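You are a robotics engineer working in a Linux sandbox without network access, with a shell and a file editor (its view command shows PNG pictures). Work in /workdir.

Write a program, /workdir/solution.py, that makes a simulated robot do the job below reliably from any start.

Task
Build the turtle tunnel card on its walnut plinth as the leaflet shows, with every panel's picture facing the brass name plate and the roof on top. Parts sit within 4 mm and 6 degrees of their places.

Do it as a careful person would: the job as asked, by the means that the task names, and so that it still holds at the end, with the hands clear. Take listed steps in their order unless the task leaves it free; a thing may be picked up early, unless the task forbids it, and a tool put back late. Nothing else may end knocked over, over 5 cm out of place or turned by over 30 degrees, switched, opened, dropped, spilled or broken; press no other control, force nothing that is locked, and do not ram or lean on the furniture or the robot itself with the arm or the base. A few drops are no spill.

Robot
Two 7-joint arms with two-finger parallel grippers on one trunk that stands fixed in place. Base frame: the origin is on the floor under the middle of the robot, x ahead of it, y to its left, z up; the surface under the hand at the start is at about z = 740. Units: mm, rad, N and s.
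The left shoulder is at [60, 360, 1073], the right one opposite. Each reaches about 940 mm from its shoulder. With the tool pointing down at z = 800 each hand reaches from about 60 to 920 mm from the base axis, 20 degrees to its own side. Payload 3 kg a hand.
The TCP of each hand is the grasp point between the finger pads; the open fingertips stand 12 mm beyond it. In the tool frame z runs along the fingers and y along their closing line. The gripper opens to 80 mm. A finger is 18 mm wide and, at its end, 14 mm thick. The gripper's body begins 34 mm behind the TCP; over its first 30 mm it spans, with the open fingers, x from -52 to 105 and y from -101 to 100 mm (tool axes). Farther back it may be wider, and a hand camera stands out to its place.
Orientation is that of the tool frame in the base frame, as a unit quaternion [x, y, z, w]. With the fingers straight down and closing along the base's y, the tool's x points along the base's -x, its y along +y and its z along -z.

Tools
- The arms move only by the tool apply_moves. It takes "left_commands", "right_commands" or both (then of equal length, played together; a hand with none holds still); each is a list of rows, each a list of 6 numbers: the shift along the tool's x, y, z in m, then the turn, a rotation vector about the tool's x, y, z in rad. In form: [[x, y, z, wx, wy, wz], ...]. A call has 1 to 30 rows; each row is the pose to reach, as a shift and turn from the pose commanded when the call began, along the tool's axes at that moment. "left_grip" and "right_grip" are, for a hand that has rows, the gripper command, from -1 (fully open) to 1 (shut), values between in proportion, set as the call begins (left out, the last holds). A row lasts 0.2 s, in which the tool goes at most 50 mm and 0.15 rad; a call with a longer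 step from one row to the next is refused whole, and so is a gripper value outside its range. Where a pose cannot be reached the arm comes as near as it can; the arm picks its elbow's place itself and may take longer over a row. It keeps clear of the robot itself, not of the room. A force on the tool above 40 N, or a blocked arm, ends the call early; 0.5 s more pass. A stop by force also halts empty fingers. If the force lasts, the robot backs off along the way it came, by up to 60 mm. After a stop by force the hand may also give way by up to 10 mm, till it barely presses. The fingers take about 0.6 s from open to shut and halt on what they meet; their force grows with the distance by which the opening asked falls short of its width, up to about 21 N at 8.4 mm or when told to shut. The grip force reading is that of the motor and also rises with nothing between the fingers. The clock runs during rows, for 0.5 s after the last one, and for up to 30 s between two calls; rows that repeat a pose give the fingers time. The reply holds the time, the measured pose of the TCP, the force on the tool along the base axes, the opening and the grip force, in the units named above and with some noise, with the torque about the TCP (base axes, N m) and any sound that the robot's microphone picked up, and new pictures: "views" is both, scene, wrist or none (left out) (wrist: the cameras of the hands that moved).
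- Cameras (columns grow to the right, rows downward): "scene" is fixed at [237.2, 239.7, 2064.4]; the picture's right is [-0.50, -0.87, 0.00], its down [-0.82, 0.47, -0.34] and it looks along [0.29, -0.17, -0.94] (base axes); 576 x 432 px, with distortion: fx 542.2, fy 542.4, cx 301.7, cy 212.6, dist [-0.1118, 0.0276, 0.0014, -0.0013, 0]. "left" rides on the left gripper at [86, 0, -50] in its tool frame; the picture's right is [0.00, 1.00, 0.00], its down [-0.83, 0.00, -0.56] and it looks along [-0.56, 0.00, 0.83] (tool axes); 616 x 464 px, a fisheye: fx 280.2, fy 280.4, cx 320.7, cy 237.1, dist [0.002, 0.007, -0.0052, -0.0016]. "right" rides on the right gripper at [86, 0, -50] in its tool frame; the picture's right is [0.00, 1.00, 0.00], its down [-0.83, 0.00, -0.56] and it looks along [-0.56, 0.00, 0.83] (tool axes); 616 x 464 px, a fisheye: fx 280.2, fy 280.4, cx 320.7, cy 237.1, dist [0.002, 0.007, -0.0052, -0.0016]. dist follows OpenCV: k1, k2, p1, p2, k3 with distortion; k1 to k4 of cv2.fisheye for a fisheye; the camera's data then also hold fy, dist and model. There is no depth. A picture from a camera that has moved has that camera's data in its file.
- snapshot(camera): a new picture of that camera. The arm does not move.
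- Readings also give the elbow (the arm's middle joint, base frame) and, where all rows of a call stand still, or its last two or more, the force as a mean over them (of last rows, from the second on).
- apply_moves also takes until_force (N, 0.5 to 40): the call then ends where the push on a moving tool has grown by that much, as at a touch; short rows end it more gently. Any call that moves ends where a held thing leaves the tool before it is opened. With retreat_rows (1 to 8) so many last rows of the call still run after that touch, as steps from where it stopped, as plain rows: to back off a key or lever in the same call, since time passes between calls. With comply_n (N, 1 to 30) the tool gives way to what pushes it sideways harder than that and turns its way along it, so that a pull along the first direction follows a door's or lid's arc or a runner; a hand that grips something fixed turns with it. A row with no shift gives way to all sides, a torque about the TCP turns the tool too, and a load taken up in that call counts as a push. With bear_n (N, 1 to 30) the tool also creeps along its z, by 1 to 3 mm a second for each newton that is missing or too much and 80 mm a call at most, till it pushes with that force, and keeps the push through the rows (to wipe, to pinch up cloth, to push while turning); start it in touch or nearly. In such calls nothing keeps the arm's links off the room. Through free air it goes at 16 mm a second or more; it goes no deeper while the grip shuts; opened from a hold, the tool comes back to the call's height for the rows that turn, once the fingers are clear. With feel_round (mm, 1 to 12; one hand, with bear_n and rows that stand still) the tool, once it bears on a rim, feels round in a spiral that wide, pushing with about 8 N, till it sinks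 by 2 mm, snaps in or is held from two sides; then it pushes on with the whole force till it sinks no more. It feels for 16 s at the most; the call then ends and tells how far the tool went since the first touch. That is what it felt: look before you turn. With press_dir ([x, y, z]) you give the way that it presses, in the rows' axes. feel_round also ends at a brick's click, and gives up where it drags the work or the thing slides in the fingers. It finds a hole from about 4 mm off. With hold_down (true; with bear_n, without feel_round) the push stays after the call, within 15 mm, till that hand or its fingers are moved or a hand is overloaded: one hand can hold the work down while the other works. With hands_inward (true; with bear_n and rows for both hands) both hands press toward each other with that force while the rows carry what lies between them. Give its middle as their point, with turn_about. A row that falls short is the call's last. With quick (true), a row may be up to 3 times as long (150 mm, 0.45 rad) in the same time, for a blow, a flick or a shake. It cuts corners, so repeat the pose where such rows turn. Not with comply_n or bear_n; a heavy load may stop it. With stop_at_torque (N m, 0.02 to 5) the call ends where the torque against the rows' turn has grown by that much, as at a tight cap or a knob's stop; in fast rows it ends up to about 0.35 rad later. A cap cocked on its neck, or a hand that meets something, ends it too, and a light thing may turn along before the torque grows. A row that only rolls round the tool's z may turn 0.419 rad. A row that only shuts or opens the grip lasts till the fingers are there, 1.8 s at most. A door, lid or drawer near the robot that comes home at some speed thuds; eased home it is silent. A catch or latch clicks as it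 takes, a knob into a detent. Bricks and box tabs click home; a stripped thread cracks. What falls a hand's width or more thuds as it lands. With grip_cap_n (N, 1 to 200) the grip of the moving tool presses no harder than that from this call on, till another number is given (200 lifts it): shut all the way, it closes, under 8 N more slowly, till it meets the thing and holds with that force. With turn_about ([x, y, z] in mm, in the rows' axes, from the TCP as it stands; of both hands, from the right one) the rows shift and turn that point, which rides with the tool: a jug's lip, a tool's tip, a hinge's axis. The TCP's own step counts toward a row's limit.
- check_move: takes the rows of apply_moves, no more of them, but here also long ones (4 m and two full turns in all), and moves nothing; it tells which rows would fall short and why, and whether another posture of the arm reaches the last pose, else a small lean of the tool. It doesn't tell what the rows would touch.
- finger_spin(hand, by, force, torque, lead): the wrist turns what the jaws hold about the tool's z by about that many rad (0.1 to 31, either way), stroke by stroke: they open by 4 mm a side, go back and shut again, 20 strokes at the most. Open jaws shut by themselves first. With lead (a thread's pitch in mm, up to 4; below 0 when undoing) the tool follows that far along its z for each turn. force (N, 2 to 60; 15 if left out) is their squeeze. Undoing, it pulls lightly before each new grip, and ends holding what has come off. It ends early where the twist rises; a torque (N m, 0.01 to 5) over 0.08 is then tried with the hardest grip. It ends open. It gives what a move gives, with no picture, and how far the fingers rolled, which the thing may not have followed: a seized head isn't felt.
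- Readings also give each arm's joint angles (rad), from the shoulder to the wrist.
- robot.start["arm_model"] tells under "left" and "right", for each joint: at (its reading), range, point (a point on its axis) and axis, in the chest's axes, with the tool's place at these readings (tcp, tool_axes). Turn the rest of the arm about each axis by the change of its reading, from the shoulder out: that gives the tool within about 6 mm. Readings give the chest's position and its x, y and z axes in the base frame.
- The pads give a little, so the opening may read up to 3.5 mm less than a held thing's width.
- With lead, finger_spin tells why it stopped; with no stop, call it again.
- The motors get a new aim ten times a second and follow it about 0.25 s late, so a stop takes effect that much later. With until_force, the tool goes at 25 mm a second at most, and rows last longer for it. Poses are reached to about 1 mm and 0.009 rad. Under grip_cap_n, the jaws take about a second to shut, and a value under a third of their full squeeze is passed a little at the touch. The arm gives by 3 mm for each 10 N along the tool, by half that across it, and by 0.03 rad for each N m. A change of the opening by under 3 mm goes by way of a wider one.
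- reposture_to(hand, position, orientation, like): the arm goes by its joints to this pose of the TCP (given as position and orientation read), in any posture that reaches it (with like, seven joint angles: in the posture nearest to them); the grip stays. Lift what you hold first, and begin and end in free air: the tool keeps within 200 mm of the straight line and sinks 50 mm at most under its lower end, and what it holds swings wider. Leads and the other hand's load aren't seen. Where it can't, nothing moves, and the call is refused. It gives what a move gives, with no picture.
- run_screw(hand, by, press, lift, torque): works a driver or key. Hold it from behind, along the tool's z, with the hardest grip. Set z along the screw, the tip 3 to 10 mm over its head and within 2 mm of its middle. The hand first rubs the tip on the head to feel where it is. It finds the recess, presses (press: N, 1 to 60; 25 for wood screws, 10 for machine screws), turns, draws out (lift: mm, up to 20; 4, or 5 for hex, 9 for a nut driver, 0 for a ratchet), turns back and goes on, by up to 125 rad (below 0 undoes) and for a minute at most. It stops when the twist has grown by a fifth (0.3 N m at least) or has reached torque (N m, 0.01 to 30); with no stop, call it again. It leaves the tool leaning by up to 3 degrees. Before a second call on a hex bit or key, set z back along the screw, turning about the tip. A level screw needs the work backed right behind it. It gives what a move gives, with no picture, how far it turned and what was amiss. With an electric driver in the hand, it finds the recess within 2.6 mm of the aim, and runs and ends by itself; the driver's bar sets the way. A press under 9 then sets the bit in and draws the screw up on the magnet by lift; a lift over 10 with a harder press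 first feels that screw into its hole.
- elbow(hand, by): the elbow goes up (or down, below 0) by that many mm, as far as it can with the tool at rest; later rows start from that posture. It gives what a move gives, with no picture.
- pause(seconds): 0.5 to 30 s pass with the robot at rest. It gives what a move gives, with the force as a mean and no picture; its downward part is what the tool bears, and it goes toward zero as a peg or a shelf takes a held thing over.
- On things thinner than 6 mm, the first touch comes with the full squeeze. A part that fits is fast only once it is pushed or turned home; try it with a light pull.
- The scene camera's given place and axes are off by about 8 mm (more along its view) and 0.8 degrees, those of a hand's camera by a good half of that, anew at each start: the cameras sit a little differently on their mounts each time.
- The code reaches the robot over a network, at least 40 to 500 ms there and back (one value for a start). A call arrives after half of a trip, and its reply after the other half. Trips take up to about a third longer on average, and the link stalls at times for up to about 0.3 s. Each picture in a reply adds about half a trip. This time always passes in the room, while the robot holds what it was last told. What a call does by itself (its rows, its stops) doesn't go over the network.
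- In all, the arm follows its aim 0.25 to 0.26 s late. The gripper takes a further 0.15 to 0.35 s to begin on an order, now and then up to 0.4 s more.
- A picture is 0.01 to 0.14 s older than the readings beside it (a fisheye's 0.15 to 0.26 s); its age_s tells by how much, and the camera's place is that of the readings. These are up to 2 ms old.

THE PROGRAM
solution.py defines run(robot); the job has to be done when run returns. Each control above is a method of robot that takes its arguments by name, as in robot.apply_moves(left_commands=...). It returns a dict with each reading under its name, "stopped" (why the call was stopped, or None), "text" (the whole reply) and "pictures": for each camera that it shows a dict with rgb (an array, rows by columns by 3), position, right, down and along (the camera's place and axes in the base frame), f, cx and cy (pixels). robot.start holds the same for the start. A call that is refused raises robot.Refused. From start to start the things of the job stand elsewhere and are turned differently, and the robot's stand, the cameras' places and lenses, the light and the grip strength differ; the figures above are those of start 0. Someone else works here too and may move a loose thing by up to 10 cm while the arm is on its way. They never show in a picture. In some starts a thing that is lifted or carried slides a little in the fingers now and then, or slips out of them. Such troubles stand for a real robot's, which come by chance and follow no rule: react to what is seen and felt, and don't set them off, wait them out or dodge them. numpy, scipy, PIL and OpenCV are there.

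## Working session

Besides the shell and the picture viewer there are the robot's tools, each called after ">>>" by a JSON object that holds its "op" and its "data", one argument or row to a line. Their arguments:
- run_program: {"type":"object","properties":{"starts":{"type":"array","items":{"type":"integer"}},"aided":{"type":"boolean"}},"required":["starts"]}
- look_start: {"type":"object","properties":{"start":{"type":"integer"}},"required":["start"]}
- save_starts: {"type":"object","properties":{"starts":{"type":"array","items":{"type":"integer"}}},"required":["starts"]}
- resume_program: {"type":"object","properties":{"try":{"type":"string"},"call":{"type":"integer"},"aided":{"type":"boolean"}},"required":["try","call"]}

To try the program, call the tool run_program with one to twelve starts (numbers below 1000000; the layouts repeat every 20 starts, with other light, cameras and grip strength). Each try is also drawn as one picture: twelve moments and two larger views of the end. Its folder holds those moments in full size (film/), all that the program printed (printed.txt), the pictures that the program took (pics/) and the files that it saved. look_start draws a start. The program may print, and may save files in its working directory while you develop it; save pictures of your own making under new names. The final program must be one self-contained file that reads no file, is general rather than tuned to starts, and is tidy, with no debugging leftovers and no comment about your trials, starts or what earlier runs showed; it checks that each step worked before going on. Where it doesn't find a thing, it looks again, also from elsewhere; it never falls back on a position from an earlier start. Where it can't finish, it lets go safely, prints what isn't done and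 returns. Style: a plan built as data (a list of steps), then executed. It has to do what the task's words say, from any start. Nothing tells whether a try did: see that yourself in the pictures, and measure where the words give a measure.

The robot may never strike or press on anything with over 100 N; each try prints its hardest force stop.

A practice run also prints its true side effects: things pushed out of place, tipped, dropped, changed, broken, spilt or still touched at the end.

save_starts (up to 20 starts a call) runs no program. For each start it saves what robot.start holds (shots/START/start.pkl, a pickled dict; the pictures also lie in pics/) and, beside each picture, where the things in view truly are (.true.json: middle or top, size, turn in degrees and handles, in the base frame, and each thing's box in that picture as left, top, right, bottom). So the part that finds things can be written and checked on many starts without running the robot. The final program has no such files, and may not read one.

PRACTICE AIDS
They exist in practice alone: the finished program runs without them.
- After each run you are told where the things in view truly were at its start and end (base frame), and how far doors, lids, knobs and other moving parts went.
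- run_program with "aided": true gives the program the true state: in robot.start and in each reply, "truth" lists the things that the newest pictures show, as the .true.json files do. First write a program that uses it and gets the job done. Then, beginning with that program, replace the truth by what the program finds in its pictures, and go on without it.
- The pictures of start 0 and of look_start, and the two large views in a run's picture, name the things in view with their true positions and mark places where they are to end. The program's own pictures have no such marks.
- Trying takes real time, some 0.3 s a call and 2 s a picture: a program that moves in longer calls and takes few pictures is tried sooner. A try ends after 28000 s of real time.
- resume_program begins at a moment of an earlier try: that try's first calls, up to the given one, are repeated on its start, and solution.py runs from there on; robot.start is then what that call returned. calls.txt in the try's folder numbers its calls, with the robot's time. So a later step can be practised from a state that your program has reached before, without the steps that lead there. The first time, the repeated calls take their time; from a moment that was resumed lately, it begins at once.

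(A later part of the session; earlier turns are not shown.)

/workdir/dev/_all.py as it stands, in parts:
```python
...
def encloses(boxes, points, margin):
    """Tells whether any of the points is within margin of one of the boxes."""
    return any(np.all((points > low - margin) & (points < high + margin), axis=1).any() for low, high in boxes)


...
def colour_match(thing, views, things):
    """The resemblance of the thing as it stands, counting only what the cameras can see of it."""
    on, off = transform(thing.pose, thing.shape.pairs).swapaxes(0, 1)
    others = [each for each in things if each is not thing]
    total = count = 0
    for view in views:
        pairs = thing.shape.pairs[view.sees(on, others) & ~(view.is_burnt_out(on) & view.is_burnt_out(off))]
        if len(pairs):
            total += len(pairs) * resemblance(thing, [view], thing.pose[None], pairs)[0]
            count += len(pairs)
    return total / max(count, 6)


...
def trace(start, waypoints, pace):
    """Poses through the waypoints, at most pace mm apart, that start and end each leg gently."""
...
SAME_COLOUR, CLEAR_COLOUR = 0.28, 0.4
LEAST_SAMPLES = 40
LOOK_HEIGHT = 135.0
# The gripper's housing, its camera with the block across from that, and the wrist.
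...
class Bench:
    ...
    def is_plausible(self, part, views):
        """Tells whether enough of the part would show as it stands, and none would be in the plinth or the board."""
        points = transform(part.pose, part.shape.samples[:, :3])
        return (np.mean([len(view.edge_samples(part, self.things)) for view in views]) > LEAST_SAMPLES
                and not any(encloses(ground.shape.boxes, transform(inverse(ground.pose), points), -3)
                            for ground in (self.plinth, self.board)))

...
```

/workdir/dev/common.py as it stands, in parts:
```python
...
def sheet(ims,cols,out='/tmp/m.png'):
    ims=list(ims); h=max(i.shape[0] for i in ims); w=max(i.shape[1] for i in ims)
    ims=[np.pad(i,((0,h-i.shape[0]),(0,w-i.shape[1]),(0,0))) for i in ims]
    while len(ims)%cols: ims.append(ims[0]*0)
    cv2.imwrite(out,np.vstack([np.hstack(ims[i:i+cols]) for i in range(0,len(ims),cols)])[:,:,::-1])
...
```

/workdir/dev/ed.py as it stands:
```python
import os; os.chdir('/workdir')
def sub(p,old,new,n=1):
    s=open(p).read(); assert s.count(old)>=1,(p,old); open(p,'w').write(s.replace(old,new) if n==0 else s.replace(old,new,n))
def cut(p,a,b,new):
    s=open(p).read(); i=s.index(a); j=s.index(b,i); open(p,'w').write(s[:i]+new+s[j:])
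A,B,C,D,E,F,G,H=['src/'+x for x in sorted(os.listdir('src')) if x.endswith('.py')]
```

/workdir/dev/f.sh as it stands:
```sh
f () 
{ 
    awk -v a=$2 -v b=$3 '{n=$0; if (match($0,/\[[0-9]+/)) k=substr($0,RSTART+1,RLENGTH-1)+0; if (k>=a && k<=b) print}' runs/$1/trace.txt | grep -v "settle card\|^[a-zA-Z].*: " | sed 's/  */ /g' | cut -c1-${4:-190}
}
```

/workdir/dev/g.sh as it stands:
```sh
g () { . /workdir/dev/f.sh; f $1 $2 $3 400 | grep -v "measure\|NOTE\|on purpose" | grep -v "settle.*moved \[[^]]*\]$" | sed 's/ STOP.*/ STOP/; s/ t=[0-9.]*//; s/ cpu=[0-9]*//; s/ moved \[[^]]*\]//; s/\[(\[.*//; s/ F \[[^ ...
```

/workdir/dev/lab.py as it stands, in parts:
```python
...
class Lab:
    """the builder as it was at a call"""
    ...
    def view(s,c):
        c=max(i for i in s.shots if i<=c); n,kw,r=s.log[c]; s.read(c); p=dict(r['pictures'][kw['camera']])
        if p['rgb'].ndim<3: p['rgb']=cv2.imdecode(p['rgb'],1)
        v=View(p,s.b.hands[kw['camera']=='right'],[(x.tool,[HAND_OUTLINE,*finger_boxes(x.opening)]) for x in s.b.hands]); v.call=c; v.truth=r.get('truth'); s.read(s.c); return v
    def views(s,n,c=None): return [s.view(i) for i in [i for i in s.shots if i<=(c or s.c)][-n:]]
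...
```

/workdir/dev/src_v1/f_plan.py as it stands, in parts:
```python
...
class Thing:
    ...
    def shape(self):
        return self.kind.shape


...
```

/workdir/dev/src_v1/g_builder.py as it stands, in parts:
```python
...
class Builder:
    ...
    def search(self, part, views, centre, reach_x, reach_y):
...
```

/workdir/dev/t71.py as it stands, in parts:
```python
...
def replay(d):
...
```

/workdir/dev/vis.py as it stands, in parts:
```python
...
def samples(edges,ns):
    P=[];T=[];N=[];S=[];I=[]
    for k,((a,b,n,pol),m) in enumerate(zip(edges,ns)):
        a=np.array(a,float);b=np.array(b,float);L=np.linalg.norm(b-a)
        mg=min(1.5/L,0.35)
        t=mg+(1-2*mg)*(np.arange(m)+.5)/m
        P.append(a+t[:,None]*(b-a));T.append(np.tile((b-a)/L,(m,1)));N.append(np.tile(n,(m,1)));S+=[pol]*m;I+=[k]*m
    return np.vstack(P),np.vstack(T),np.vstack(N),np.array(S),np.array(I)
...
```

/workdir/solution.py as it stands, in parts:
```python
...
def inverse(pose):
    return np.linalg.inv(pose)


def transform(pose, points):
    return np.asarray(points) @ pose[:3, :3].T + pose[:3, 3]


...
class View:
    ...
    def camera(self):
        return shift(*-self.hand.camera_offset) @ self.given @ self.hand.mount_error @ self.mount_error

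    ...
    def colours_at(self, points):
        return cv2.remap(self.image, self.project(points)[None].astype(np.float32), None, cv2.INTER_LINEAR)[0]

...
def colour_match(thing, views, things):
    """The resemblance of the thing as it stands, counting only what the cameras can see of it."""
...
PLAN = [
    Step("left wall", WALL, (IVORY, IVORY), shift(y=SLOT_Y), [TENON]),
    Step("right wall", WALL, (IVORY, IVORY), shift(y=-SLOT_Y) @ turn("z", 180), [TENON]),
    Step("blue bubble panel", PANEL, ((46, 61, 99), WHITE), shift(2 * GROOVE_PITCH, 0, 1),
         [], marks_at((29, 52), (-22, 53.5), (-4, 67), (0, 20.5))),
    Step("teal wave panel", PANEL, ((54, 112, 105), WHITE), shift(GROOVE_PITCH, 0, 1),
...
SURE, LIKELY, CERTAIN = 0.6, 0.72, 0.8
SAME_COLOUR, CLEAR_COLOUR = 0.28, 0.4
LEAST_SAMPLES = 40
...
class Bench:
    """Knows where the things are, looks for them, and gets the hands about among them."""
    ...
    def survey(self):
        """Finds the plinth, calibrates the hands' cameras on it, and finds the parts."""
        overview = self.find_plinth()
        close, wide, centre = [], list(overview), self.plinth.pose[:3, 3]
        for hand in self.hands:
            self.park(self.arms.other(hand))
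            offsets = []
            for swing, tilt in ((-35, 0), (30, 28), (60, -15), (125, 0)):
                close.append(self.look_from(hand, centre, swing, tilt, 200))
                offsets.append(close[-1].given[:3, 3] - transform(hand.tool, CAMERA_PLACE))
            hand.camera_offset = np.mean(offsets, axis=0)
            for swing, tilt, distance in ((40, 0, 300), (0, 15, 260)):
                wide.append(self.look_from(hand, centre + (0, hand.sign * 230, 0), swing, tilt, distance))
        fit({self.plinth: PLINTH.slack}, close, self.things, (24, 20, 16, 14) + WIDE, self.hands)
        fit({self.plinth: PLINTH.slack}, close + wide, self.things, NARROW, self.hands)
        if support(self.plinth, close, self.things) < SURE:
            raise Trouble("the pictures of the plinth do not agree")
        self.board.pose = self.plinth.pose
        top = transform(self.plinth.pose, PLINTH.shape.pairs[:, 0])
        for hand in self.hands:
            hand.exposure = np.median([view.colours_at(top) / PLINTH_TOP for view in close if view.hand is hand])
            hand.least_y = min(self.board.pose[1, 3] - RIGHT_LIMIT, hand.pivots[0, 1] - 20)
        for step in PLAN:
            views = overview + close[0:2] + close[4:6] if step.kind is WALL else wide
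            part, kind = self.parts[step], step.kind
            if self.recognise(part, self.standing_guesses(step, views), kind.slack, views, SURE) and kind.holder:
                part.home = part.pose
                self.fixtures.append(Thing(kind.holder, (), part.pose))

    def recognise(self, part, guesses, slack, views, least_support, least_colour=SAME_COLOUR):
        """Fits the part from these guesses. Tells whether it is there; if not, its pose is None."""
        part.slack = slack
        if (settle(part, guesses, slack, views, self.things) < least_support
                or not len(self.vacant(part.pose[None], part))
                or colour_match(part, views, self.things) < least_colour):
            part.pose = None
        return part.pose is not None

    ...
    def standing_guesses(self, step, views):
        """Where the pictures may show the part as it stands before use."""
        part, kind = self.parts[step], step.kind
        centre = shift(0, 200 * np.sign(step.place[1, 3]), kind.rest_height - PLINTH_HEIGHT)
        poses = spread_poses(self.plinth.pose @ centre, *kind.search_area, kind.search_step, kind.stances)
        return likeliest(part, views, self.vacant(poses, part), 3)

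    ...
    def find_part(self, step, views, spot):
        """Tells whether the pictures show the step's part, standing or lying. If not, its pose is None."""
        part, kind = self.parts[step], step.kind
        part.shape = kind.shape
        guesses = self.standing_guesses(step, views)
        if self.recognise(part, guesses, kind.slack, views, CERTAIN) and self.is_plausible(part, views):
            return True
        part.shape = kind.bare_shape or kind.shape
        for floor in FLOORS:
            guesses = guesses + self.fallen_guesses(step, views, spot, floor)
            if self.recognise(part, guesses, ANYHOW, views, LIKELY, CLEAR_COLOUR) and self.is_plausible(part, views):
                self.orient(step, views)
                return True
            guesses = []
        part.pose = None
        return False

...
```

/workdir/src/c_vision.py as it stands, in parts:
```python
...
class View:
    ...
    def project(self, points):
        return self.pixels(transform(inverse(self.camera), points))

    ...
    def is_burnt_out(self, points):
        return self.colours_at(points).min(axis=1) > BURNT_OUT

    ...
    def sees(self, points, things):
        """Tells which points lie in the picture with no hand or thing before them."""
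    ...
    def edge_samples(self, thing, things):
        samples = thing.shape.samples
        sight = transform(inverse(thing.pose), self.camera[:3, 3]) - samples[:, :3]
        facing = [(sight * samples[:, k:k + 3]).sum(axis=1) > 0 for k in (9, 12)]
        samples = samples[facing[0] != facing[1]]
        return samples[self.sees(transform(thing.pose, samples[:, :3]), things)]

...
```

>>> {"op": "run_program", "data": {
  "starts": [117,47],
  "aided": true
}}

```text
start 117: the program ran to its end; ended at 775 s after 305 calls; force stops 0; side effects: none; picture: runs/077_start117/film.png
truly, at the start (base frame, mm): grooved side wall middle [672.0, 154.0, 805.0], turned -90.0 degrees; grooved side wall middle [672.0, -94.0, 805.0], turned 90.0 degrees; cream window panel middle [720.0, -202.0, 791.0], turned -90.0 degrees; pink coral panel middle [539.0, 262.0, 791.0], turned -90.0 degrees; green turtle panel middle [720.0, 262.0, 791.0], turned -90.0 degrees; teal wave panel middle [650.0, -202.0, 791.0], turned -90.0 degrees; blue bubble panel middle [630.0, 262.0, 791.0], turned -90.0 degrees; walnut roof middle [581.0, -211.0, 764.0], turned 87.0 degrees; walnut plinth middle [629.0, 30.0, 763.0], turned -90.0 degrees; tunnel card board middle [627.0, 30.0, 752.0], turned -90.0 degrees; tunnel card leaflet middle [892.0, 30.0, 873.0], turned -90.0 degrees
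truly, at the end (base frame, mm): grooved side wall middle [638.0, 89.0, 813.0], turned -95.0 degrees; grooved side wall middle [628.0, -24.0, 813.0], turned 85.0 degrees; cream window panel middle [720.0, -202.0, 791.0], turned -90.0 degrees; pink coral panel middle [539.0, 262.0, 791.0], turned -90.0 degrees; green turtle panel middle [633.0, 33.0, 815.0], turned -95.0 degrees; teal wave panel middle [651.0, 32.0, 815.0], turned -95.0 degrees; blue bubble panel middle [668.0, 30.0, 815.0], turned -95.0 degrees; walnut roof middle [581.0, -211.0, 764.0], turned 87.0 degrees
[204] TROUBLE the fingers did not get hold of the part
[261] TROUBLE the part is not where it was
[300] TROUBLE the fingers did not get hold of the part
[305] TROUBLE the pink coral panel could not be placed
Stopped, as the pink coral panel could not be placed. Not in place: pink coral panel, crea

start 47: the program ran to its end; ended at 964 s after 469 calls; force stops 0; side effects: none; picture: runs/077_start47/film.png
truly, at the start (base frame, mm): grooved side wall middle [672.0, 154.0, 805.0], turned -90.0 degrees; grooved side wall middle [672.0, -94.0, 805.0], turned 90.0 degrees; cream window panel middle [720.0, -202.0, 791.0], turned -90.0 degrees; pink coral panel middle [539.0, 262.0, 791.0], turned -90.0 degrees; green turtle panel middle [720.0, 262.0, 791.0], turned -90.0 degrees; teal wave panel middle [650.0, -202.0, 791.0], turned -90.0 degrees; blue bubble panel middle [630.0, 262.0, 791.0], turned -90.0 degrees; walnut roof middle [480.0, -145.0, 762.0], turned -121.0 degrees; walnut plinth middle [629.0, 30.0, 763.0], turned -90.0 degrees; tunnel card board middle [627.0, 30.0, 752.0], turned -90.0 degrees; tunnel card leaflet middle [892.0, 30.0, 873.0],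 turned -90.0 degrees
truly, at the end (base frame, mm): grooved side wall middle [639.0, 88.0, 813.0], turned -90.0 degrees; grooved side wall middle [639.0, -26.0, 813.0], turned 90.0 degrees; cream window panel middle [603.0, 32.0, 815.0], turned -90.0 degrees; pink coral panel middle [621.0, 32.0, 815.0], turned -90.0 degrees; green turtle panel middle [639.0, 30.0, 815.0], turned -90.0 degrees; teal wave panel middle [657.0, 30.0, 815.0], turned -90.0 degrees; walnut roof middle [639.0, 31.0, 870.0], turned -90.0 degrees
[91] TROUBLE a move was stopped: stopped in row 7 (left hand): the held thing left the too
```

```bash
cd /workdir; . dev/f.sh; f 077_start117 99 302 170 | sed 's/ STOP.*/ STOP/; s/ t=[0-9.]*//; s/ moved \[[^]]*\]//; s/\[(\[.*//' | grep -v "sup 0.[2-5]"; echo; f 077_start47 0 500 | grep " at " | sed 's/ STOP.*/ STOP/; s/ t=[0-9.]*//; s/ F \[[^]]*\]//' | awk '{y=$5+0; if (y>120||y<-120) print}' | grep STOP
```

```text
 [99] settle blue bubbl [ -3.82 231.8 -23.06 -0.06 -3.99 0.41] sup 0.90 col 0.63
 [101] left at [627.6 262.7 826.1] F [0.9 0. 0. ] w 23.5 
 [102] left at [627.6 262.6 825.3] F [1.6 0.1 0. ] w 1.6 
 [106] measure blue bubbl [ 35.11 2.72 107.59 -0.06 -0.23 0.03] sup 0.85 col 0.55 plinth [636.38 30.26 -0.21]
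 [109] measure blue bubbl [35.73 -0.93 89.16 -0.05 0.51 0.18] sup 0.91 col 0.49 plinth [637.61 30.56 -0.31]
 [111] left at [674.4 29.4 926.2] F [ 0.2 0.4 -0.6] w 1.5 
 [112] left at [674.4 30.1 856.2] F [-0.7 0. -0.2] w 1.5 
 [113] left at [673.7 30.1 849.3] F [-0.8 0. 3.3] w 1.5 
 [118] measure blue bubbl [35.32 -0.35 0.33 0.52 -1.6 0.28] sup 0.91 col 0.45 plinth [637.09 30.94 -0.17]
== teal wave panel [118 cpu=22] right [ 0. 0. 75.5 180. 0. -90. ] 22
 [128] settle teal wave [ 16.27 -232.15 -23.34 0.04 -3.84 0.09] sup 0.96 col 0.71
 [130] right at [ 647.7 -201.2 827.2] F [-0.2 -0.4 -0.7] w 24.2 
 [131] right at [ 647.6 -201.1 827.3] F [-1.3 -0.4 0. ] w 1.9 
 [135] measure teal wave [ 17.86 -0.06 108.22 -0.29 -0.03 0.09] sup 0.90 col 0.54 plinth [637.12 30.15 0.02]
 [138] measure teal wave [18.95 1.09 87.59 0.16 -0.04 0.07] sup 0.94 col 0.55 plinth [636.92 30.08 -0.04]
 [140] right at [655.3 31. 928.2] F [ 0. -0.2 -0.5] w 1.9 
 [141] right at [655.5 31. 858.5] F [ 0. -0.8 -0.1] w 1.9 
 [142] right at [654.9 31.7 851.3] F [0.5 0. 0.1] w 1.9 STOP
 [147] measure teal wave [17.29 -0.54 1.56 -0.41 -0.04 -0.32] sup 0.91 col 0.73 plinth [636.56 30.49 0.19]
== green turtle panel [147 cpu=23] left [ 0. 0. 75.5 180. 0. 90. ] 22
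 [157] settle green turt [ 87.73 230.88 -24.25 0.01 -4.46 0.1 ] sup 0.91 col 0.71
 [159] left at [717.6 261.8 825.1] F [-0.9 0.4 -0.2] w 23.5 
 [160] left at [717.4 261.7 825.2] F [-1. 0.3 -0.9] w 1.9 
 [164] measure green turt [ -0.58 -0.46 110.17 -0.11 0.07 0.33] sup 0.92 col 0.54 plinth [636.45 30.91 -0.28]
 [167] measure green turt [-0.31 0.36 88.21 -0.07 0.07 0.31] sup 0.84 col 0.54 plinth [636.68 31.18 -0.25]
 [169] left at [637.6 29.7 924.8] F [0.1 0.5 0.2] w 1.9 
 [170] left at [636.8 31.4 855.6] F [ 1. -0.1 0. ] w 1.9 
 [171] left at [636.8 30.1 849.4] F [ 0.1 -0.1 2.8] w 1.9 
 [176] measure green turt [-0.15 0.09 0.2 0.36 0.3 0.42] sup 0.90 col 0.56 plinth [636.35 31.07 -0.07]
 [185] measure pink coral [-18.51 -0.02 0.15 -0.14 -1.09 0.21] sup 0.80 col 0.06 plinth [637.25 30.16 -0.16]
 [194] settle pink coral [ 40.98 80.24 -23.01 -0.08 2.97 -0.95] sup 0.66 col 0.34
 [194] settle pink coral [ 75.05 195.46 -19.14 7.05 -82.91 -6.32] sup 0.81 col 0.37 c [673.13 224.98 759.64] 
 [194] settle pink coral [ 73.78 188.49 -14.3 -59.31 -80.18 56.86] sup 0.71 col 0.37 c [671.75 220.52 763.06] 
 [194] settle pink coral [ 79.62 222.54 -27.37 -1.81 -86.82 2.11] sup 0.90 col 0.43 c [677.54 252.38 748.73] 
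 [194] plausible False [126, 126, 126, 126]
 [194] settle pink coral [-18.62 106.21 49.1 91.12 -14.31 89.88] sup 0.70 col 0.51 c [658.92 136.42 822.22] 
 [194] settle pink coral [ 9.08 65.99 92.49 176.42 -78.93 95.97] sup 0.76 col 0.58 c [645.04 135.34 858.7 ] 
 [194] plausible True [126, 68, 80, 85]
 [194] orient pink [] [0.2 0.11] turned [-0. 0. 0.]
== pink coral panel [194 cpu=56] left [ 0. -49.5 47. 0. -78.95 0. ] 8.0
 [199] settle pink coral [ 8.58 65.11 92.32 178.44 -78.1 92.58] sup 0.69 col 0.50 c [645.45 134.37 857.95] 
 [201] left at [596.1 140.6 856. ] F [ 0.6 -0.4 -0.6] w 19.2 
 [202] left at [596.1 140.6 856.1] F [ 0.8 -0.3 -0.1] w 0.0 
 [204] TROUBLE the fingers did not get hold of the part
 [216] measure pink coral [-20.97 0.22 -0.03 -0.1 0.92 0.21] sup 0.84 col 0.10 plinth [637.48 30.18 -0.12]
 [226] settle pink coral [ -6.11 -109.53 -22.99 -0.07 7.67 -0.71] sup 0.75 col 0.37
 [226] settle pink coral [ 75.57 184.91 -17.99 -8.17 -85.14 8.01] sup 0.67 col 0.38 c [673.57 215.15 759.23] 
 [226] settle pink coral [ 73.8 184.72 -17.15 -28.85 -82.69 27.79] sup 0.70 col 0.38 c [671.93 215.71 761.19] 
 [226] settle pink coral [-14.76 64.05 3.34 -88.9 -89.19 179.7 ] sup 0.83 col 0.22 c [623.32 54.27 777.23] 
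 [226] settle pink coral [ -9.19 7.2 90.39 1.2 -80.84 -0.98] sup 0.69 col 0.41 c [588.83 37.32 870.64] 
 [234] settle pink coral [-43.58 -18.9 -22.97 0. 0.04 -4.7 ] sup 0.62 col 0.19
 [234] settle pink coral [ 74.51 194.64 -20.07 6.5 -83.14 -6.8 ] sup 0.72 col 0.37 c [672.67 224.92 758.55] 
 [234] settle pink coral [ -5.26 105.48 45.88 89.97 -12.9 90.76] sup 0.65 col 0.47 c [672.44 136.11 819.78] 
 [234] settle pink coral [ 79.43 191.08 -24.43 -39.33 -89.07 39.37] sup 0.77 col 0.35 c [677.31 221.16 749.95] 
 [234] settle pink coral [-12.3 109.62 50.55 88.9 -11.45 91.74] sup 0.65 col 0.48 c [665.4 140.8 825.18] 
 [234] settle pink coral [ 10.35 71.64 97.78 -164.93 -79.46 73.9 ] sup 0.71 col 0.58 c [648.61 141.16 864.59] 
 [234] settle pink coral [ 65.67 106.05 89.78 1.22 -85.35 -8.33] sup 0.70 col 0.53 c [663.83 141.1 866.9 ] 
 [243] settle pink coral [-31.98 26.83 -23.15 0. -0.54 0.11] sup 0.67 col 0.12
 [243] settle pink coral [-105.01 -220.95 -17.5 160.84 89.89 157.48] sup 0.76 col 0.23 c [ 571.93 -192.97 756.3 ] 
 [243] settle pink coral [ -45.77 -171.04 -13.71 125.33 89.41 31.8 ] sup 0.63 col 0.29 c [ 588.79 -180.67 759.93] 
 [253] settle pink coral [-13.02 8.23 -22.83 0.18 0.78 -6.14] sup 0.74 col 0.21
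 [253] settle pink coral [108.94 -54.32 -18.07 68.93 -88.94 21.14] sup 0.81 col 0.64 c [746.27 -64.36 756.05] 
 [253] plausible True [75, 70, 77, 126]
 [253] orient pink [] [0.11 0.13] turned [0. 0. 0.]
== pink coral panel [253 cpu=174] right [ 0. -28. 70.5 82. -0. -89. ] 8.0
 [261] TROUBLE the part is not where it was
 [272] measure pink coral [-20.69 0.02 -0.11 -0.22 0.83 0.13] sup 0.84 col 0.09 plinth [637.68 30.07 -0.16]
 [280] settle pink coral [-101.05 239.67 -23.17 -0.18 -3.51 2.65] sup 0.96 col 0.27
 [280] settle pink coral [-98.97 239.62 -29.07 -2.79 -6.99 3.06] sup 0.94 col 0.23 c [534.41 271.66 784.49] 
 [290] settle pink coral [-43.99 -15.48 -23.06 -0. 6.3 -0.06] sup 0.71 col 0.33
 [290] settle pink coral [ 74.5 196.17 -19.05 0.61 -83.1 -0.33] sup 0.76 col 0.36 c [673. 225.95 759.64] 
 [290] settle pink coral [ 73.2 188.13 -14.79 -53.66 -80.98 51.4 ] sup 0.71 col 0.33 c [671.61 219.92 762.81] 
 [290] settle pink coral [ 76.97 191.64 -22.38 48.85 -88.95 -48.72] sup 0.78 col 0.36 c [675.17 221.52 751.98] 
 [290] settle pink coral [ -2.87 111.32 51.4 89.08 -10.24 91.64] sup 0.63 col 0.50 c [675.11 142.32 825.91] 
 [290] settle pink coral [ 13.89 144.5 77.31 30.64 -74.22 53.42] sup 0.73 col 0.63 c [648.51 135.8 860.55] 
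 [290] plausible True [104, 68, 114, 87]
 [290] orient pink [] [0.3 0.14] turned [180. 0. 0.]
== pink coral panel [290 cpu=258] left [ 0. 8. 10.5 90. -0. -78.21] 8.0
 [295] settle pink coral [ 7.45 63.71 95.83 -151.91 -73.3 55.82] sup 0.68 col 0.59 c [648.83 132.29 859.57] 
 [297] left at [654.6 103.6 865.8] F [ 0.2 -0.4 1.3] w 29.7 
 [298] left at [654.7 103.2 869. ] F [-1.3 0.2 7.1] w 6.2 
 [300] TROUBLE the fingers did not get hold of the part

 [293] left at [715.8 262.4 838.5] w 1.8 STOP
 [295] left at [715.2 263.8 838.7] w 1.8 STOP
 [297] left at [718.8 264. 831. ] w 1.8 STOP
 [392] right at [ 715.4 -203.6 825.9] w 1.9 STOP
```

```bash
cd /workdir/dev; cat dev/src_v6/*.py > /dev/null 2>&1; cat src_v6/*.py > ../solution.py; cat > t75.py <<'EOF'
from t71 import *
for d in sys.argv[1:]:
    import common; common.Bench.recognise.__defaults__=(0.1,)
    b,vs,out=replay(d); wide=vs[:2]+vs[6:8]+vs[12:14]
    for s in PLAN[2:]:
        t=b.parts[s]; print(d[-3:],s.name[:4],np.array([colour_match(t,[v],b.things) for v in wide]),round(colour_match(t,wide,b.things),2),'face',np.array([(lambda x:x[0]/np.linalg.norm(x))(transform(inverse(t.pose),v.camera[:3,3])-t.shape.centre) for v in wide]))
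    t=b.parts[PLAN[5]]; print(np.median(wide[3].colours_at(transform(t.pose,t.shape.pairs[:,0])),0),b.hands[0].exposure)
EOF
timeout 300 python t75.py 077_start117 > /tmp/a.txt & timeout 300 python t75.py 072_start46; wait; cat /tmp/a.txt; cd ..; . dev/f.sh; f 077_start47 0 500 | sed 's/ STOP.*/ STOP/; s/ t=[0-9.]*//; s/ F \[[^]]*\]//; s/ moved \[[^]]*\]//' | grep -A7 "put back on" | grep -v "measure\|^--" | cut -c1-100
```

```text
t46 blue [0.53 0.39 0.56 0.72 0.   0.38] 0.54 face [-0.43 -0.25 -0.39 -0.74 -0.17 -0.34]
t46 teal [0.18 0.75 0.   0.04 0.78 0.85] 0.59 face [-0.31 -0.48 -0.21 -0.38 -0.46 -0.78]
t46 gree [0.75 0.44 0.74 0.77 0.   0.65] 0.69 face [-0.59 -0.38 -0.59 -0.84 -0.31 -0.47]
t46 pink [0.7  0.2  0.37 0.75 0.08 0.  ] 0.45 face [-0.18 -0.1  -0.06 -0.48 -0.03 -0.17]
t46 crea [0.26 0.63 0.   0.32 0.68 0.72] 0.57 face [-0.41 -0.59 -0.31 -0.48 -0.59 -0.84]
t46 roof [0.75 0.78 0.61 0.   0.73 0.74] 0.72 face [ 0.49 -0.24  0.67  0.58 -0.37 -0.4 ]
[151.15  77.28  76.33] 0.8466280584465967
117 blue [0.63 0.33 0.69 0.76 0.   0.46] 0.59 face [-0.43 -0.25 -0.39 -0.75 -0.17 -0.33]
117 teal [0.16 0.71 0.   0.21 0.73 0.79] 0.57 face [-0.31 -0.46 -0.2  -0.38 -0.44 -0.76]
117 gree [0.77 0.38 0.73 0.85 0.   0.61] 0.69 face [-0.59 -0.38 -0.6  -0.85 -0.31 -0.47]
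117 pink [0.33 0.19 0.23 0.43 0.07 0.  ] 0.26 face [-0.19 -0.09 -0.06 -0.51 -0.03 -0.17]
117 crea [0.08 0.71 0.   0.07 0.64 0.69] 0.58 face [-0.4  -0.57 -0.3  -0.48 -0.59 -0.83]
117 roof [0.81 0.62 0.69 0.54 0.61 0.83] 0.7 face [0.27 0.33 0.18 0.33 0.24 0.6 ]
[254.05 218.49 222.8 ] 2.2795184103060935
 [47] TROUBLE put back on purpose
 [52] left at [671.9 155.4 856.3] w 11.9 
 [54] left at [670.8 153.9 836.5] w 11.9 
 [78] settle left wall [ 34.53 123.96 -7.51 0.08 -0.02 -0.01] sup 0.85 col 0.43
 [78] plausible True [356, 144, 133, 142]
== left wall [78 cpu=22] left [ 0. 0. 70. 180. 0. 180.] 24
 [86] settle left wall [ 34.4 123.91 -7.43 0.03 -0.04 -0.05] sup 0.88 col 0.42
 [186] TROUBLE put back on purpose
 [191] left at [626. 262.4 845.9] w 1.6 
 [193] left at [627.7 262.3 825.4] w 1.6 
 [215] settle blue bubbl [ -4.6 232.17 -23.09 -0. -4.25 0.28] sup 0.90 col 0.50
 [215] plausible True [96, 96, 96, 96]
== blue bubble panel [215 cpu=30] left [ 0. 0. 75.5 180. 0. 90. ] 22
 [223] settle blue bubbl [ -4.84 231.95 -23.26 -0.01 -4.36 0.23] sup 0.91 col 0.53
 [286] TROUBLE put back on purpose
 [291] left at [715.9 262.9 846.6] w 1.8 
 [293] left at [715.8 262.4 838.5] w 1.8 STOP
 [295] left at [715.2 263.8 838.7] w 1.8 STOP
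 [297] left at [718.8 264. 831. ] w 1.8 STOP
 [319] settle green turt [ 84.09 232.72 -23.23 0.01 3. 0.4 ] sup 0.94 col 0.57
 [319] plausible True [96, 96, 96, 96]
 [385] TROUBLE put back on purpose
 [390] right at [ 712.7 -202.4 846.9] w 1.9 
 [392] right at [ 715.4 -203.6 825.9] w 1.9 STOP
 [414] settle cream wind [ 84.99 -232.97 -23.14 -0.02 -5.57 0.14] sup 0.87 col 0.36
 [414] plausible True [96, 96, 96, 96]
== cream window panel [414 cpu=43] right [ 0. 0. 75.5 180. 0. -90. ] 22
 [422] settle cream wind [ 85.26 -232.66 -23.23 0.01 -5.49 -0.02] sup 0.92 col 0.44
```

```bash
cd /workdir/dev; cat > e78.py <<'EOF'
from ed import *
sub(D,'''        pairs = thing.shape.pairs[view.sees(on, others) & ~(view.is_burnt_out(on) & view.is_burnt_out(off))]
''','''        apart = np.linalg.norm(view.project(on) - view.project(off), axis=1) > 3
        pairs = thing.shape.pairs[apart & view.sees(on, others) & ~(view.is_burnt_out(on) & view.is_burnt_out(off))]
''')
cut(G,'''        """Tells whether enough of the part would show as it stands''','''                and not any(encloses(ground''','''        """Tells whether enough of the part shows clearly as it stands, and none is in the plinth or the board."""
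        points = transform(part.pose, part.shape.samples[:, :3])
        return (np.mean([len(view.edge_samples(part, self.things)) for view in views]) > LEAST_SAMPLES
                and np.mean([view.is_burnt_out(points) for view in views]) < MOST_BURNT_OUT
''')
sub(G,'''LEAST_SAMPLES = 40
''','''LEAST_SAMPLES, MOST_BURNT_OUT = 40, 0.2
''')
EOF
python e78.py; cat > t76.py <<'EOF'
from lab import *
import re
for d in sys.argv[1:]:
    out=[]; prev=None
    for l in open(f'/workdir/runs/{d}/trace.txt'):
        m=re.match(r' *\[(\d+)\] plausible True',l)
        if m:
            step=next(s for s in PLAN if s.name.startswith(prev.split()[2])); L=Lab(d,int(m[1])); t=L.b.parts[step]; vs=L.views(4)
            pts=transform(t.pose,t.shape.samples[:,:3]); out.append('%s %s %s>%.2f b%.2f'%(m[1],step.name[:4],re.search(r'col (\S+)',prev)[1],colour_match(t,vs,L.b.things),np.mean([v.is_burnt_out(pts) for v in vs])))
        prev=l
    print(d,*out,sep=' | ')
EOF
(timeout 300 python t71.py 077_start117 076_start117 074_start120 073_start112 072_start46 | cut -c1-90 > /tmp/a.txt) & timeout 300 python t76.py 077_start117 076_start117 077_start47 072_start44 072_start45 070_start41; wait; cat /tmp/a.txt; python - <<'EOF'
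import cv2,glob,numpy as np
for d,s in (('074_start120','right'),('073_start112','left'),('067_start103','left')):
    print(d,max((cv2.imread(f).min(2)>247).mean() for f in glob.glob(f'/workdir/runs/{d}/pics/*{s}.png')))
EOF
```

```text
077_start117 | 194 pink 0.58>0.46 b0.60 | 253 pink 0.64>0.63 b0.40 | 290 pink 0.63>0.63 b0.61
076_start117 | 135 blue 0.39>0.47 b0.18
077_start47 | 78 left 0.43>0.43 b0.00 | 116 left 0.45>0.45 b0.00 | 215 blue 0.50>0.47 b0.00 | 319 gree 0.57>0.60 b0.00 | 414 crea 0.36>0.41 b0.00
072_start44 | 138 blue 0.51>0.51 b0.00 | 206 teal 0.87>0.86 b0.00 | 293 gree 0.56>0.56 b0.00 | 383 pink 0.89>0.87 b0.00 | 467 crea 0.86>0.86 b0.00 | 558 roof 0.90>0.90 b0.00
072_start45 | 133 blue 0.88>0.84 b0.00 | 154 blue 0.93>0.93 b0.00 | 174 blue 0.94>0.93 b0.00 | 260 teal 0.42>0.43 b0.00 | 297 teal 0.81>0.77 b0.00 | 383 gree 0.95>0.95 b0.00 | 474 pink 0.90>0.86 b0.00 | 558 crea 0.83>0.80 b0.00 | 709 roof 0.91>0.91 b0.00
070_start41 | 127 blue 0.94>0.94 b0.00 | 148 blue 0.94>0.93 b0.00 | 169 blue 0.94>0.94 b0.00 | 254 teal 0.81>0.81 b0.00 | 339 gree 0.72>0.74 b0.00 | 415 gree 0.77>0.77 b0.00 | 446 gree 0.72>0.72 b0.00 | 544 pink 0.82>0.93 b0.00 | 628 crea 0.91>0.91 b0.00 | 719 roof 0.77>0.78 b0.00
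117 0.90/0.48 0.92/0.43 0.96/0.65 0.94/0.64 0.98/0.81 0.91/0.30 0.90/0.62 0.85/0.72 | 2.51
117 0.91/0.49 0.91/0.42 0.97/0.64 0.97/0.65 0.97/0.82 0.89/0.31 0.90/0.66 0.86/0.70 | 2.51
120 0.96/0.49 0.93/0.54 0.95/0.74 0.96/0.74 0.99/0.84 0.89/0.56 0.93/0.62 0.86/0.86 | 1.03
112 0.91/0.48 0.93/0.51 0.96/0.65 0.96/0.65 0.98/0.79 0.82/0.52 0.88/0.62 0.83/0.86 | 1.27
t46 0.93/0.48 0.92/0.52 0.97/0.61 0.95/0.70 0.99/0.75 0.89/0.50 0.90/0.64 0.89/0.72 | 0.93
074_start120 0.09495003918495298
073_start112 0.0824563367666816
067_start103 0.03550436632333184
```

```bash
cd /workdir/dev; cat > e79.py <<'EOF'
from ed import *
sub(G,'''SAME_COLOUR, CLEAR_COLOUR = 0.28, 0.4''','''FAINT_COLOUR, SAME_COLOUR, CLEAR_COLOUR = 0.22, 0.28, 0.4''')
sub(G,'''            part, kind = self.parts[step], step.kind
            if self.recognise(part, self.standing_guesses(step, views), kind.slack, views, SURE) and kind.holder:
''','''            part, kind, guesses = self.parts[step], step.kind, self.standing_guesses(step, views)
            if self.recognise(part, guesses, kind.slack, views, SURE, FAINT_COLOUR) and kind.holder:
''')
sub(G,'''least_support, least_colour=SAME_COLOUR):''','''least_support, least_colour):''')
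sub(G,'''kind.slack, views, CERTAIN) and''','''kind.slack, views, CERTAIN, SAME_COLOUR) and''')
EOF
python e79.py; cd ..; { cat src/*.py dev/rec.py; echo "TRIES=2"; } > solution.py; python -c "import solution"; awk 'length>120{print FILENAME":"FNR": "$0}' src/*.py
```

```text
(no output)
```

>>> {"op": "run_program", "data": {
  "starts": [117],
  "aided": true
}}

```text
start 117: the program ran to its end; ended at 492 s after 257 calls; force stops 0; side effects: none; picture: runs/078_start117/film.png
truly, at the start (base frame, mm): grooved side wall middle [672.0, 154.0, 805.0], turned -90.0 degrees; grooved side wall middle [672.0, -94.0, 805.0], turned 90.0 degrees; cream window panel middle [720.0, -202.0, 791.0], turned -90.0 degrees; pink coral panel middle [539.0, 262.0, 791.0], turned -90.0 degrees; green turtle panel middle [720.0, 262.0, 791.0], turned -90.0 degrees; teal wave panel middle [650.0, -202.0, 791.0], turned -90.0 degrees; blue bubble panel middle [630.0, 262.0, 791.0], turned -90.0 degrees; walnut roof middle [581.0, -211.0, 764.0], turned 87.0 degrees; walnut plinth middle [629.0, 30.0, 763.0], turned -90.0 degrees; tunnel card board middle [627.0, 30.0, 752.0], turned -90.0 degrees; tunnel card leaflet middle [892.0, 30.0, 873.0], turned -90.0 degrees
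truly, at the end (base frame, mm): grooved side wall middle [637.0, 87.0, 813.0], turned -90.0 degrees; grooved side wall middle [637.0, -26.0, 813.0], turned 90.0 degrees; cream window panel middle [601.0, 30.0, 815.0], turned -90.0 degrees; pink coral panel middle [619.0, 32.0, 815.0], turned -90.0 degrees; green turtle panel middle [637.0, 31.0, 815.0], turned -90.0 degrees; teal wave panel middle [656.0, 30.0, 815.0], turned -90.0 degrees; walnut roof middle [637.0, 31.0, 870.0], turned 90.0 degrees
```

```bash
cd /workdir; cat src/*.py > solution.py; python -c "import solution"; rm -rf dev/src_v7; cp -r src dev/src_v7; md5sum solution.py; grep -c "truth\|open(\|pickle" solution.py; grep "settle\|measure" runs/078_start117/trace.txt | grep -v "\[33\]" | sed 's/  */ /g; s/ moved \[[^]]*\]//; s/ plinth.*//' | tail -12
```

```text
4ce60e4a632934357e0e2a69038b8501  solution.py
0
 [181] settle pink coral [-94.19 231.57 -22.91 -0.05 -5.34 0.4 ] sup 0.89 col 0.37
 [188] measure pink coral [-20.62 -0.47 108.35 -0.17 -0.25 0.03] sup 0.94 col 0.54
 [191] measure pink coral [-16.84 -0.19 88.24 -0.04 0.22 0.04] sup 0.91 col 0.57
 [200] measure pink coral [-18.13 0.05 0.2 0.3 0.42 0.41] sup 0.88 col 0.79
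 [210] settle cream wind [ 86.19 -232.57 -23.96 0.03 -4.95 -0.09] sup 0.94 col 0.66
 [217] measure cream wind [-36.32 -3.89 105.03 -3.02 -0.38 0.13] sup 0.84 col 0.33
 [220] measure cream wind [-35.53 4.28 77.87 -0.71 0.13 -0.13] sup 0.80 col 0.34
 [229] measure cream wind [-36.83 -0.9 1.37 -0.4 0.25 0.02] sup 0.85 col 0.79
 [234] settle roof [ -55.75 -241.03 -22.59 -0.2 -0.04 -3.48] sup 0.89 col 0.76 c [ 580.34 -210.89 754.51] [([581.0, -211.0, 764.0], 87.0, 0)]
 [241] measure roof [ -0.03 -1.48 116.75 0.13 0.02 0.11] sup 0.88 col 0.60
 [244] measure roof [-0.53 0.96 99.54 -0.08 0.03 0.04] sup 0.85 col 0.65
 [253] measure roof [ 0.39 1.36 82.72 -0.14 0.4 0.25] sup 0.76 col 0.64
```

>>> {"op": "run_program", "data": {
  "starts": [121,122,123,124,125,126]
}}

```text
start 121: the program ran to its end; ended at 490 s after 335 calls; force stops 0; side effects: none; picture: runs/079_start121/film.png
truly, at the start (base frame, mm): grooved side wall middle [672.0, 204.0, 805.0], turned -90.0 degrees; grooved side wall middle [672.0, -44.0, 805.0], turned 90.0 degrees; cream window panel middle [719.0, -152.0, 791.0], turned -90.0 degrees; pink coral panel middle [540.0, 312.0, 791.0], turned -90.0 degrees; green turtle panel middle [720.0, 312.0, 791.0], turned -90.0 degrees; teal wave panel middle [650.0, -152.0, 791.0], turned -90.0 degrees; blue bubble panel middle [630.0, 312.0, 791.0], turned -90.0 degrees; walnut roof middle [458.0, -32.0, 761.0], turned 162.0 degrees; walnut plinth middle [629.0, 80.0, 763.0], turned -90.0 degrees; tunnel card board middle [627.0, 80.0, 752.0], turned -90.0 degrees
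truly, at the end (base frame, mm): grooved side wall middle [636.0, 137.0, 813.0], turned -89.0 degrees; grooved side wall middle [638.0, 24.0, 813.0], turned 90.0 degrees; cream window panel middle [601.0, 80.0, 815.0], turned -89.0 degrees; pink coral panel middle [619.0, 81.0, 815.0], turned -89.0 degrees; green turtle panel middle [637.0, 81.0, 815.0], turned -89.0 degrees; teal wave panel middle [655.0, 79.0, 815.0], turned -90.0 degrees; walnut roof middle [637.0, 81.0, 870.0], turned 91.0 degrees
left wall: the part does not go in.

start 122: the program ran to its end; ended at 689 s after 400 calls; force stops 0; side effects: none; picture: runs/079_start122/film.png
truly, at the start (base frame, mm): grooved side wall middle [672.0, 154.0, 805.0], turned -90.0 degrees; grooved side wall middle [672.0, -94.0, 805.0], turned 90.0 degrees; cream window panel middle [720.0, -202.0, 791.0], turned -90.0 degrees; pink coral panel middle [539.0, 262.0, 791.0], turned -90.0 degrees; green turtle panel middle [720.0, 262.0, 791.0], turned -90.0 degrees; teal wave panel middle [650.0, -202.0, 791.0], turned -90.0 degrees; blue bubble panel middle [630.0, 262.0, 791.0], turned -90.0 degrees; walnut roof middle [540.0, -233.0, 764.0], turned 8.0 degrees; walnut plinth middle [629.0, 30.0, 763.0], turned -90.0 degrees; tunnel card board middle [627.0, 30.0, 752.0], turned -90.0 degrees; tunnel card leaflet middle [892.0, 30.0, 873.0], turned -90.0 degrees
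truly, at the end (base frame, mm): grooved side wall middle [641.0, 88.0, 813.0], turned -90.0 degrees; grooved side wall middle [642.0, -26.0, 813.0], turned 90.0 degrees; cream window panel middle [605.0, 32.0, 815.0], turned -90.0 degrees; pink coral panel middle [623.0, 32.0, 815.0], turned -90.0 degrees; green turtle panel middle [641.0, 31.0, 815.0], turned -90.0 degrees; teal wave panel middle [659.0, 30.0, 815.0], turned -90.0 degrees; walnut roof middle [642.0, 31.0, 871.0], turned 90.0 degrees
left wall: the part does not go in.
left wall: no grip gets at the part.

start 123: the program ran to its end; ended at 449 s after 259 calls; force stops 0; side effects: none; picture: runs/079_start123/film.png
truly, at the start (base frame, mm): grooved side wall middle [722.0, 254.0, 805.0], turned -90.0 degrees; grooved side wall middle [722.0, 6.0, 805.0], turned 90.0 degrees; cream window panel middle [769.0, -102.0, 791.0], turned -90.0 degrees; pink coral panel middle [590.0, 362.0, 791.0], turned -90.0 degrees; green turtle panel middle [770.0, 362.0, 791.0], turned -90.0 degrees; teal wave panel middle [700.0, -102.0, 791.0], turned -90.0 degrees; blue bubble panel middle [680.0, 362.0, 791.0], turned -90.0 degrees; walnut roof middle [541.0, -117.0, 763.0], turned -4.0 degrees; walnut plinth middle [679.0, 130.0, 763.0], turned -90.0 degrees; tunnel card board middle [677.0, 130.0, 752.0], turned -90.0 degrees; tunnel card leaflet middle [942.0, 130.0, 873.0], turned -90.0 degrees
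truly, at the end (base frame, mm): grooved side wall middle [688.0, 187.0, 813.0], turned -90.0 degrees; grooved side wall middle [689.0, 74.0, 813.0], turned 90.0 degrees; cream window panel middle [653.0, 130.0, 815.0], turned -90.0 degrees; pink coral panel middle [671.0, 131.0, 815.0], turned -90.0 degrees; green turtle panel middle [689.0, 130.0, 815.0], turned -90.0 degrees; teal wave panel middle [707.0, 130.0, 815.0], turned -90.0 degrees; walnut roof middle [689.0, 130.0, 870.0], turned -90.0 degrees

start 124: the program ran to its end; ended at 441 s after 295 calls; force stops 0; side effects: none; picture: runs/079_start124/film.png
truly, at the start (base frame, mm): grooved side wall middle [672.0, 154.0, 805.0], turned -90.0 degrees; grooved side wall middle [672.0, -94.0, 805.0], turned 90.0 degrees; cream window panel middle [719.0, -202.0, 791.0], turned -90.0 degrees; pink coral panel middle [540.0, 262.0, 791.0], turned -90.0 degrees; green turtle panel middle [720.0, 262.0, 791.0], turned -90.0 degrees; teal wave panel middle [650.0, -202.0, 791.0], turned -90.0 degrees; blue bubble panel middle [630.0, 262.0, 791.0], turned -90.0 degrees; walnut roof middle [500.0, -156.0, 764.0], turned -75.0 degrees; walnut plinth middle [629.0, 30.0, 763.0], turned -90.0 degrees; tunnel card board middle [627.0, 30.0, 752.0], turned -90.0 degrees; tunnel card leaflet middle [892.0, 30.0, 873.0], turned -90.0 degrees
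truly, at the end (base frame, mm): grooved side wall middle [640.0, 87.0, 813.0], turned -91.0 degrees; grooved side wall middle [638.0, -26.0, 813.0], turned 89.0 degrees; cream window panel middle [603.0, 31.0, 815.0], turned -91.0 degrees; pink coral panel middle [621.0, 30.0, 815.0], turned -91.0 degrees; green turtle panel middle [639.0, 29.0, 815.0], turned -91.0 degrees; teal wave panel middle [657.0, 30.0, 815.0], turned -91.0 degrees; walnut roof middle [639.0, 31.0, 871.0], turned -91.0 degrees
roof: the fingers did not get hold of the part.

start 125: the program ran to its end; ended at 387 s after 257 calls; force stops 0; side effects: none; picture: runs/079_start125/film.png
truly, at the start (base frame, mm): grooved side wall middle [672.0, 154.0, 805.0], turned -90.0 degrees; grooved side wall middle [672.0, -94.0, 805.0], turned 90.0 degrees; cream window panel middle [720.0, -202.0, 791.0], turned -90.0 degrees; pink coral panel middle [539.0, 262.0, 791.0], turned -90.0 degrees; green turtle panel middle [720.0, 262.0, 791.0], turned -90.0 degrees; teal wave panel middle [650.0, -202.0, 791.0], turned -90.0 degrees; blue bubble panel middle [630.0, 262.0, 791.0], turned -90.0 degrees; walnut roof middle [475.0, -139.0, 761.0], turned 95.0 degrees; walnut plinth middle [629.0, 30.0, 763.0], turned -90.0 degrees; tunnel card board middle [627.0, 30.0, 752.0], turned -90.0 degrees; tunnel card leaflet middle [892.0, 30.0, 873.0], turned -90.0 degrees
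truly, at the end (base frame, mm): grooved side wall middle [638.0, 87.0, 813.0], turned -90.0 degrees; grooved side wall middle [638.0, -26.0, 813.0], turned 90.0 degrees; cream window panel middle [602.0, 31.0, 815.0], turned -90.0 degrees; pink coral panel middle [621.0, 31.0, 815.0], turned -90.0 degrees; green turtle panel middle [639.0, 31.0, 815.0], turned -90.0 degrees; teal wave panel middle [656.0, 30.0, 815.0], turned -90.0 degrees; walnut roof middle [638.0, 31.0, 870.0], turned 90.0 degrees

start 126: the program ran to its end; ended at 454 s after 257 calls; force stops 0; side effects: none; picture: runs/079_start126/film.png
truly, at the start (base frame, mm): grooved side wall middle [672.0, 154.0, 805.0], turned -90.0 degrees; grooved side wall middle [672.0, -94.0, 805.0], turned 90.0 degrees; cream window panel middle [720.0, -202.0, 791.0], turned -90.0 degrees; pink coral panel middle [539.0, 262.0, 791.0], turned -90.0 degrees; green turtle panel middle [720.0, 262.0, 791.0], turned -90.0 degrees; teal wave panel middle [650.0, -202.0, 791.0], turned -90.0 degrees; blue bubble panel middle [630.0, 262.0, 791.0], turned -90.0 degrees; walnut roof middle [514.0, -170.0, 764.0], turned -41.0 degrees; walnut plinth middle [629.0, 30.0, 763.0], turned -90.0 degrees; tunnel card board middle [627.0, 30.0, 752.0], turned -90.0 degrees; tunnel card leaflet middle [892.0, 30.0, 873.0], turned -90.0 degrees
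truly, at the end (base frame, mm): grooved side wall middle [640.0, 87.0, 813.0], turned -90.0 degrees; grooved side wall middle [639.0, -26.0, 813.0], turned 90.0 degrees; cream window panel middle [603.0, 29.0, 815.0], turned -90.0 degrees; pink coral panel middle [622.0, 30.0, 815.0], turned -90.0 degrees; green turtle panel middle [640.0, 30.0, 815.0], turned -90.0 degrees; teal wave panel middle [658.0, 30.0, 815.0], turned -90.0 degrees; walnut roof middle [640.0, 30.0, 871.0], turned -90.0 degrees
```

```bash
cd /workdir; for s in 121 122; do ls runs/079_start$s/pics/*.png | sed -n 16,52p | xargs -n1 basename | sed 's/.png//; s/_left/L/; s/_right/R/' | tr '\n' ' '; echo; sed -n 44,100p runs/079_start$s/calls.txt | awk '{printf "%s:%s%s ",$1,$2,substr($4,1,1)}'; echo; done; cd dev; python - <<'EOF'
from common import *
ims=[]
for s in (121,122):
    fs=[f for f in sorted(glob.glob(f'/workdir/runs/079_start{s}/pics/*.png')) if '000_' not in f]
    ims+=[cv2.resize(cv2.imread(fs[i])[::-1,::-1,::-1][40:420,130:500],None,fx=1.25,fy=1.25) for i in (18,19,32,33)]
sheet(ims,4)
EOF
```

```text
037R 039R 043L 049L 057L 058R 060L 061R 066L 067R 072L 073R 078L 079R 084L 085R 090L 091R 095L 096R 101L 102R 123L 127R 130L 132L 135L 137L 140L 145L 152L 153R 155L 156R 165L 166R 170R 
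44:76.5a 45:78.3a 46:80.6a 47:80.7s 48:80.7s 49:83.0a 50:83.1s 51:83.2s 52:85.5a 53:87.4a 54:88.3a 55:88.4s 56:88.5s 57:89.5a 58:91.0a 59:91.9a 60:92.0s 61:92.0s 62:94.3a 63:96.0a 64:96.9a 65:97.0s 66:97.1s 67:99.5a 68:101.1a 69:102.0a 70:102.1s 71:102.2s 72:104.5a 73:106.0a 74:107.0a 75:107.0s 76:107.1s 77:109.5a 78:111.2a 79:112.1a 80:112.2s 81:112.2s 82:114.7a 83:116.5a 84:117.4a 85:117.5s 86:117.5s 87:119.8a 88:121.7a 89:124.0r 90:127.3a 91:128.2r 92:133.4a 93:134.3a 94:137.4a 95:138.6a 96:140.3a 97:142.3a 98:144.1r 99:145.6a 100:146.8a 
038R 041R 045L 053L 061L 062R 064L 065R 070L 071R 076L 077R 082L 083R 088L 089R 096L 097R 102L 103R 107L 108R 149L 155R 158L 160L 163L 165L 173L 179R 184L 187L 189L 191L 194L 197L 207R 
44:80.4a 45:82.1a 46:84.1a 47:86.6a 48:86.9s 49:87.2s 50:89.9a 51:90.1s 52:90.5s 53:93.0a 54:95.3a 55:96.4a 56:96.7s 57:97.0s 58:99.7a 59:102.1a 60:103.3a 61:103.6s 62:104.0s 63:106.6a 64:108.6a 65:109.7a 66:110.0s 67:110.3s 68:113.0a 69:114.7a 70:115.8a 71:116.1s 72:116.5s 73:119.2a 74:122.2a 75:124.0a 76:125.5a 77:125.8s 78:126.1s 79:128.8a 80:131.8a 81:133.3a 82:133.6s 83:133.9s 84:136.6a 85:138.7a 86:139.8a 87:140.0s 88:140.4s 89:143.0a 90:145.0a 91:146.7r 92:148.5r 93:152.0a 94:154.0r 95:160.3a 96:161.5a 97:163.5a 98:164.7a 99:166.6a 100:167.7a 
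```

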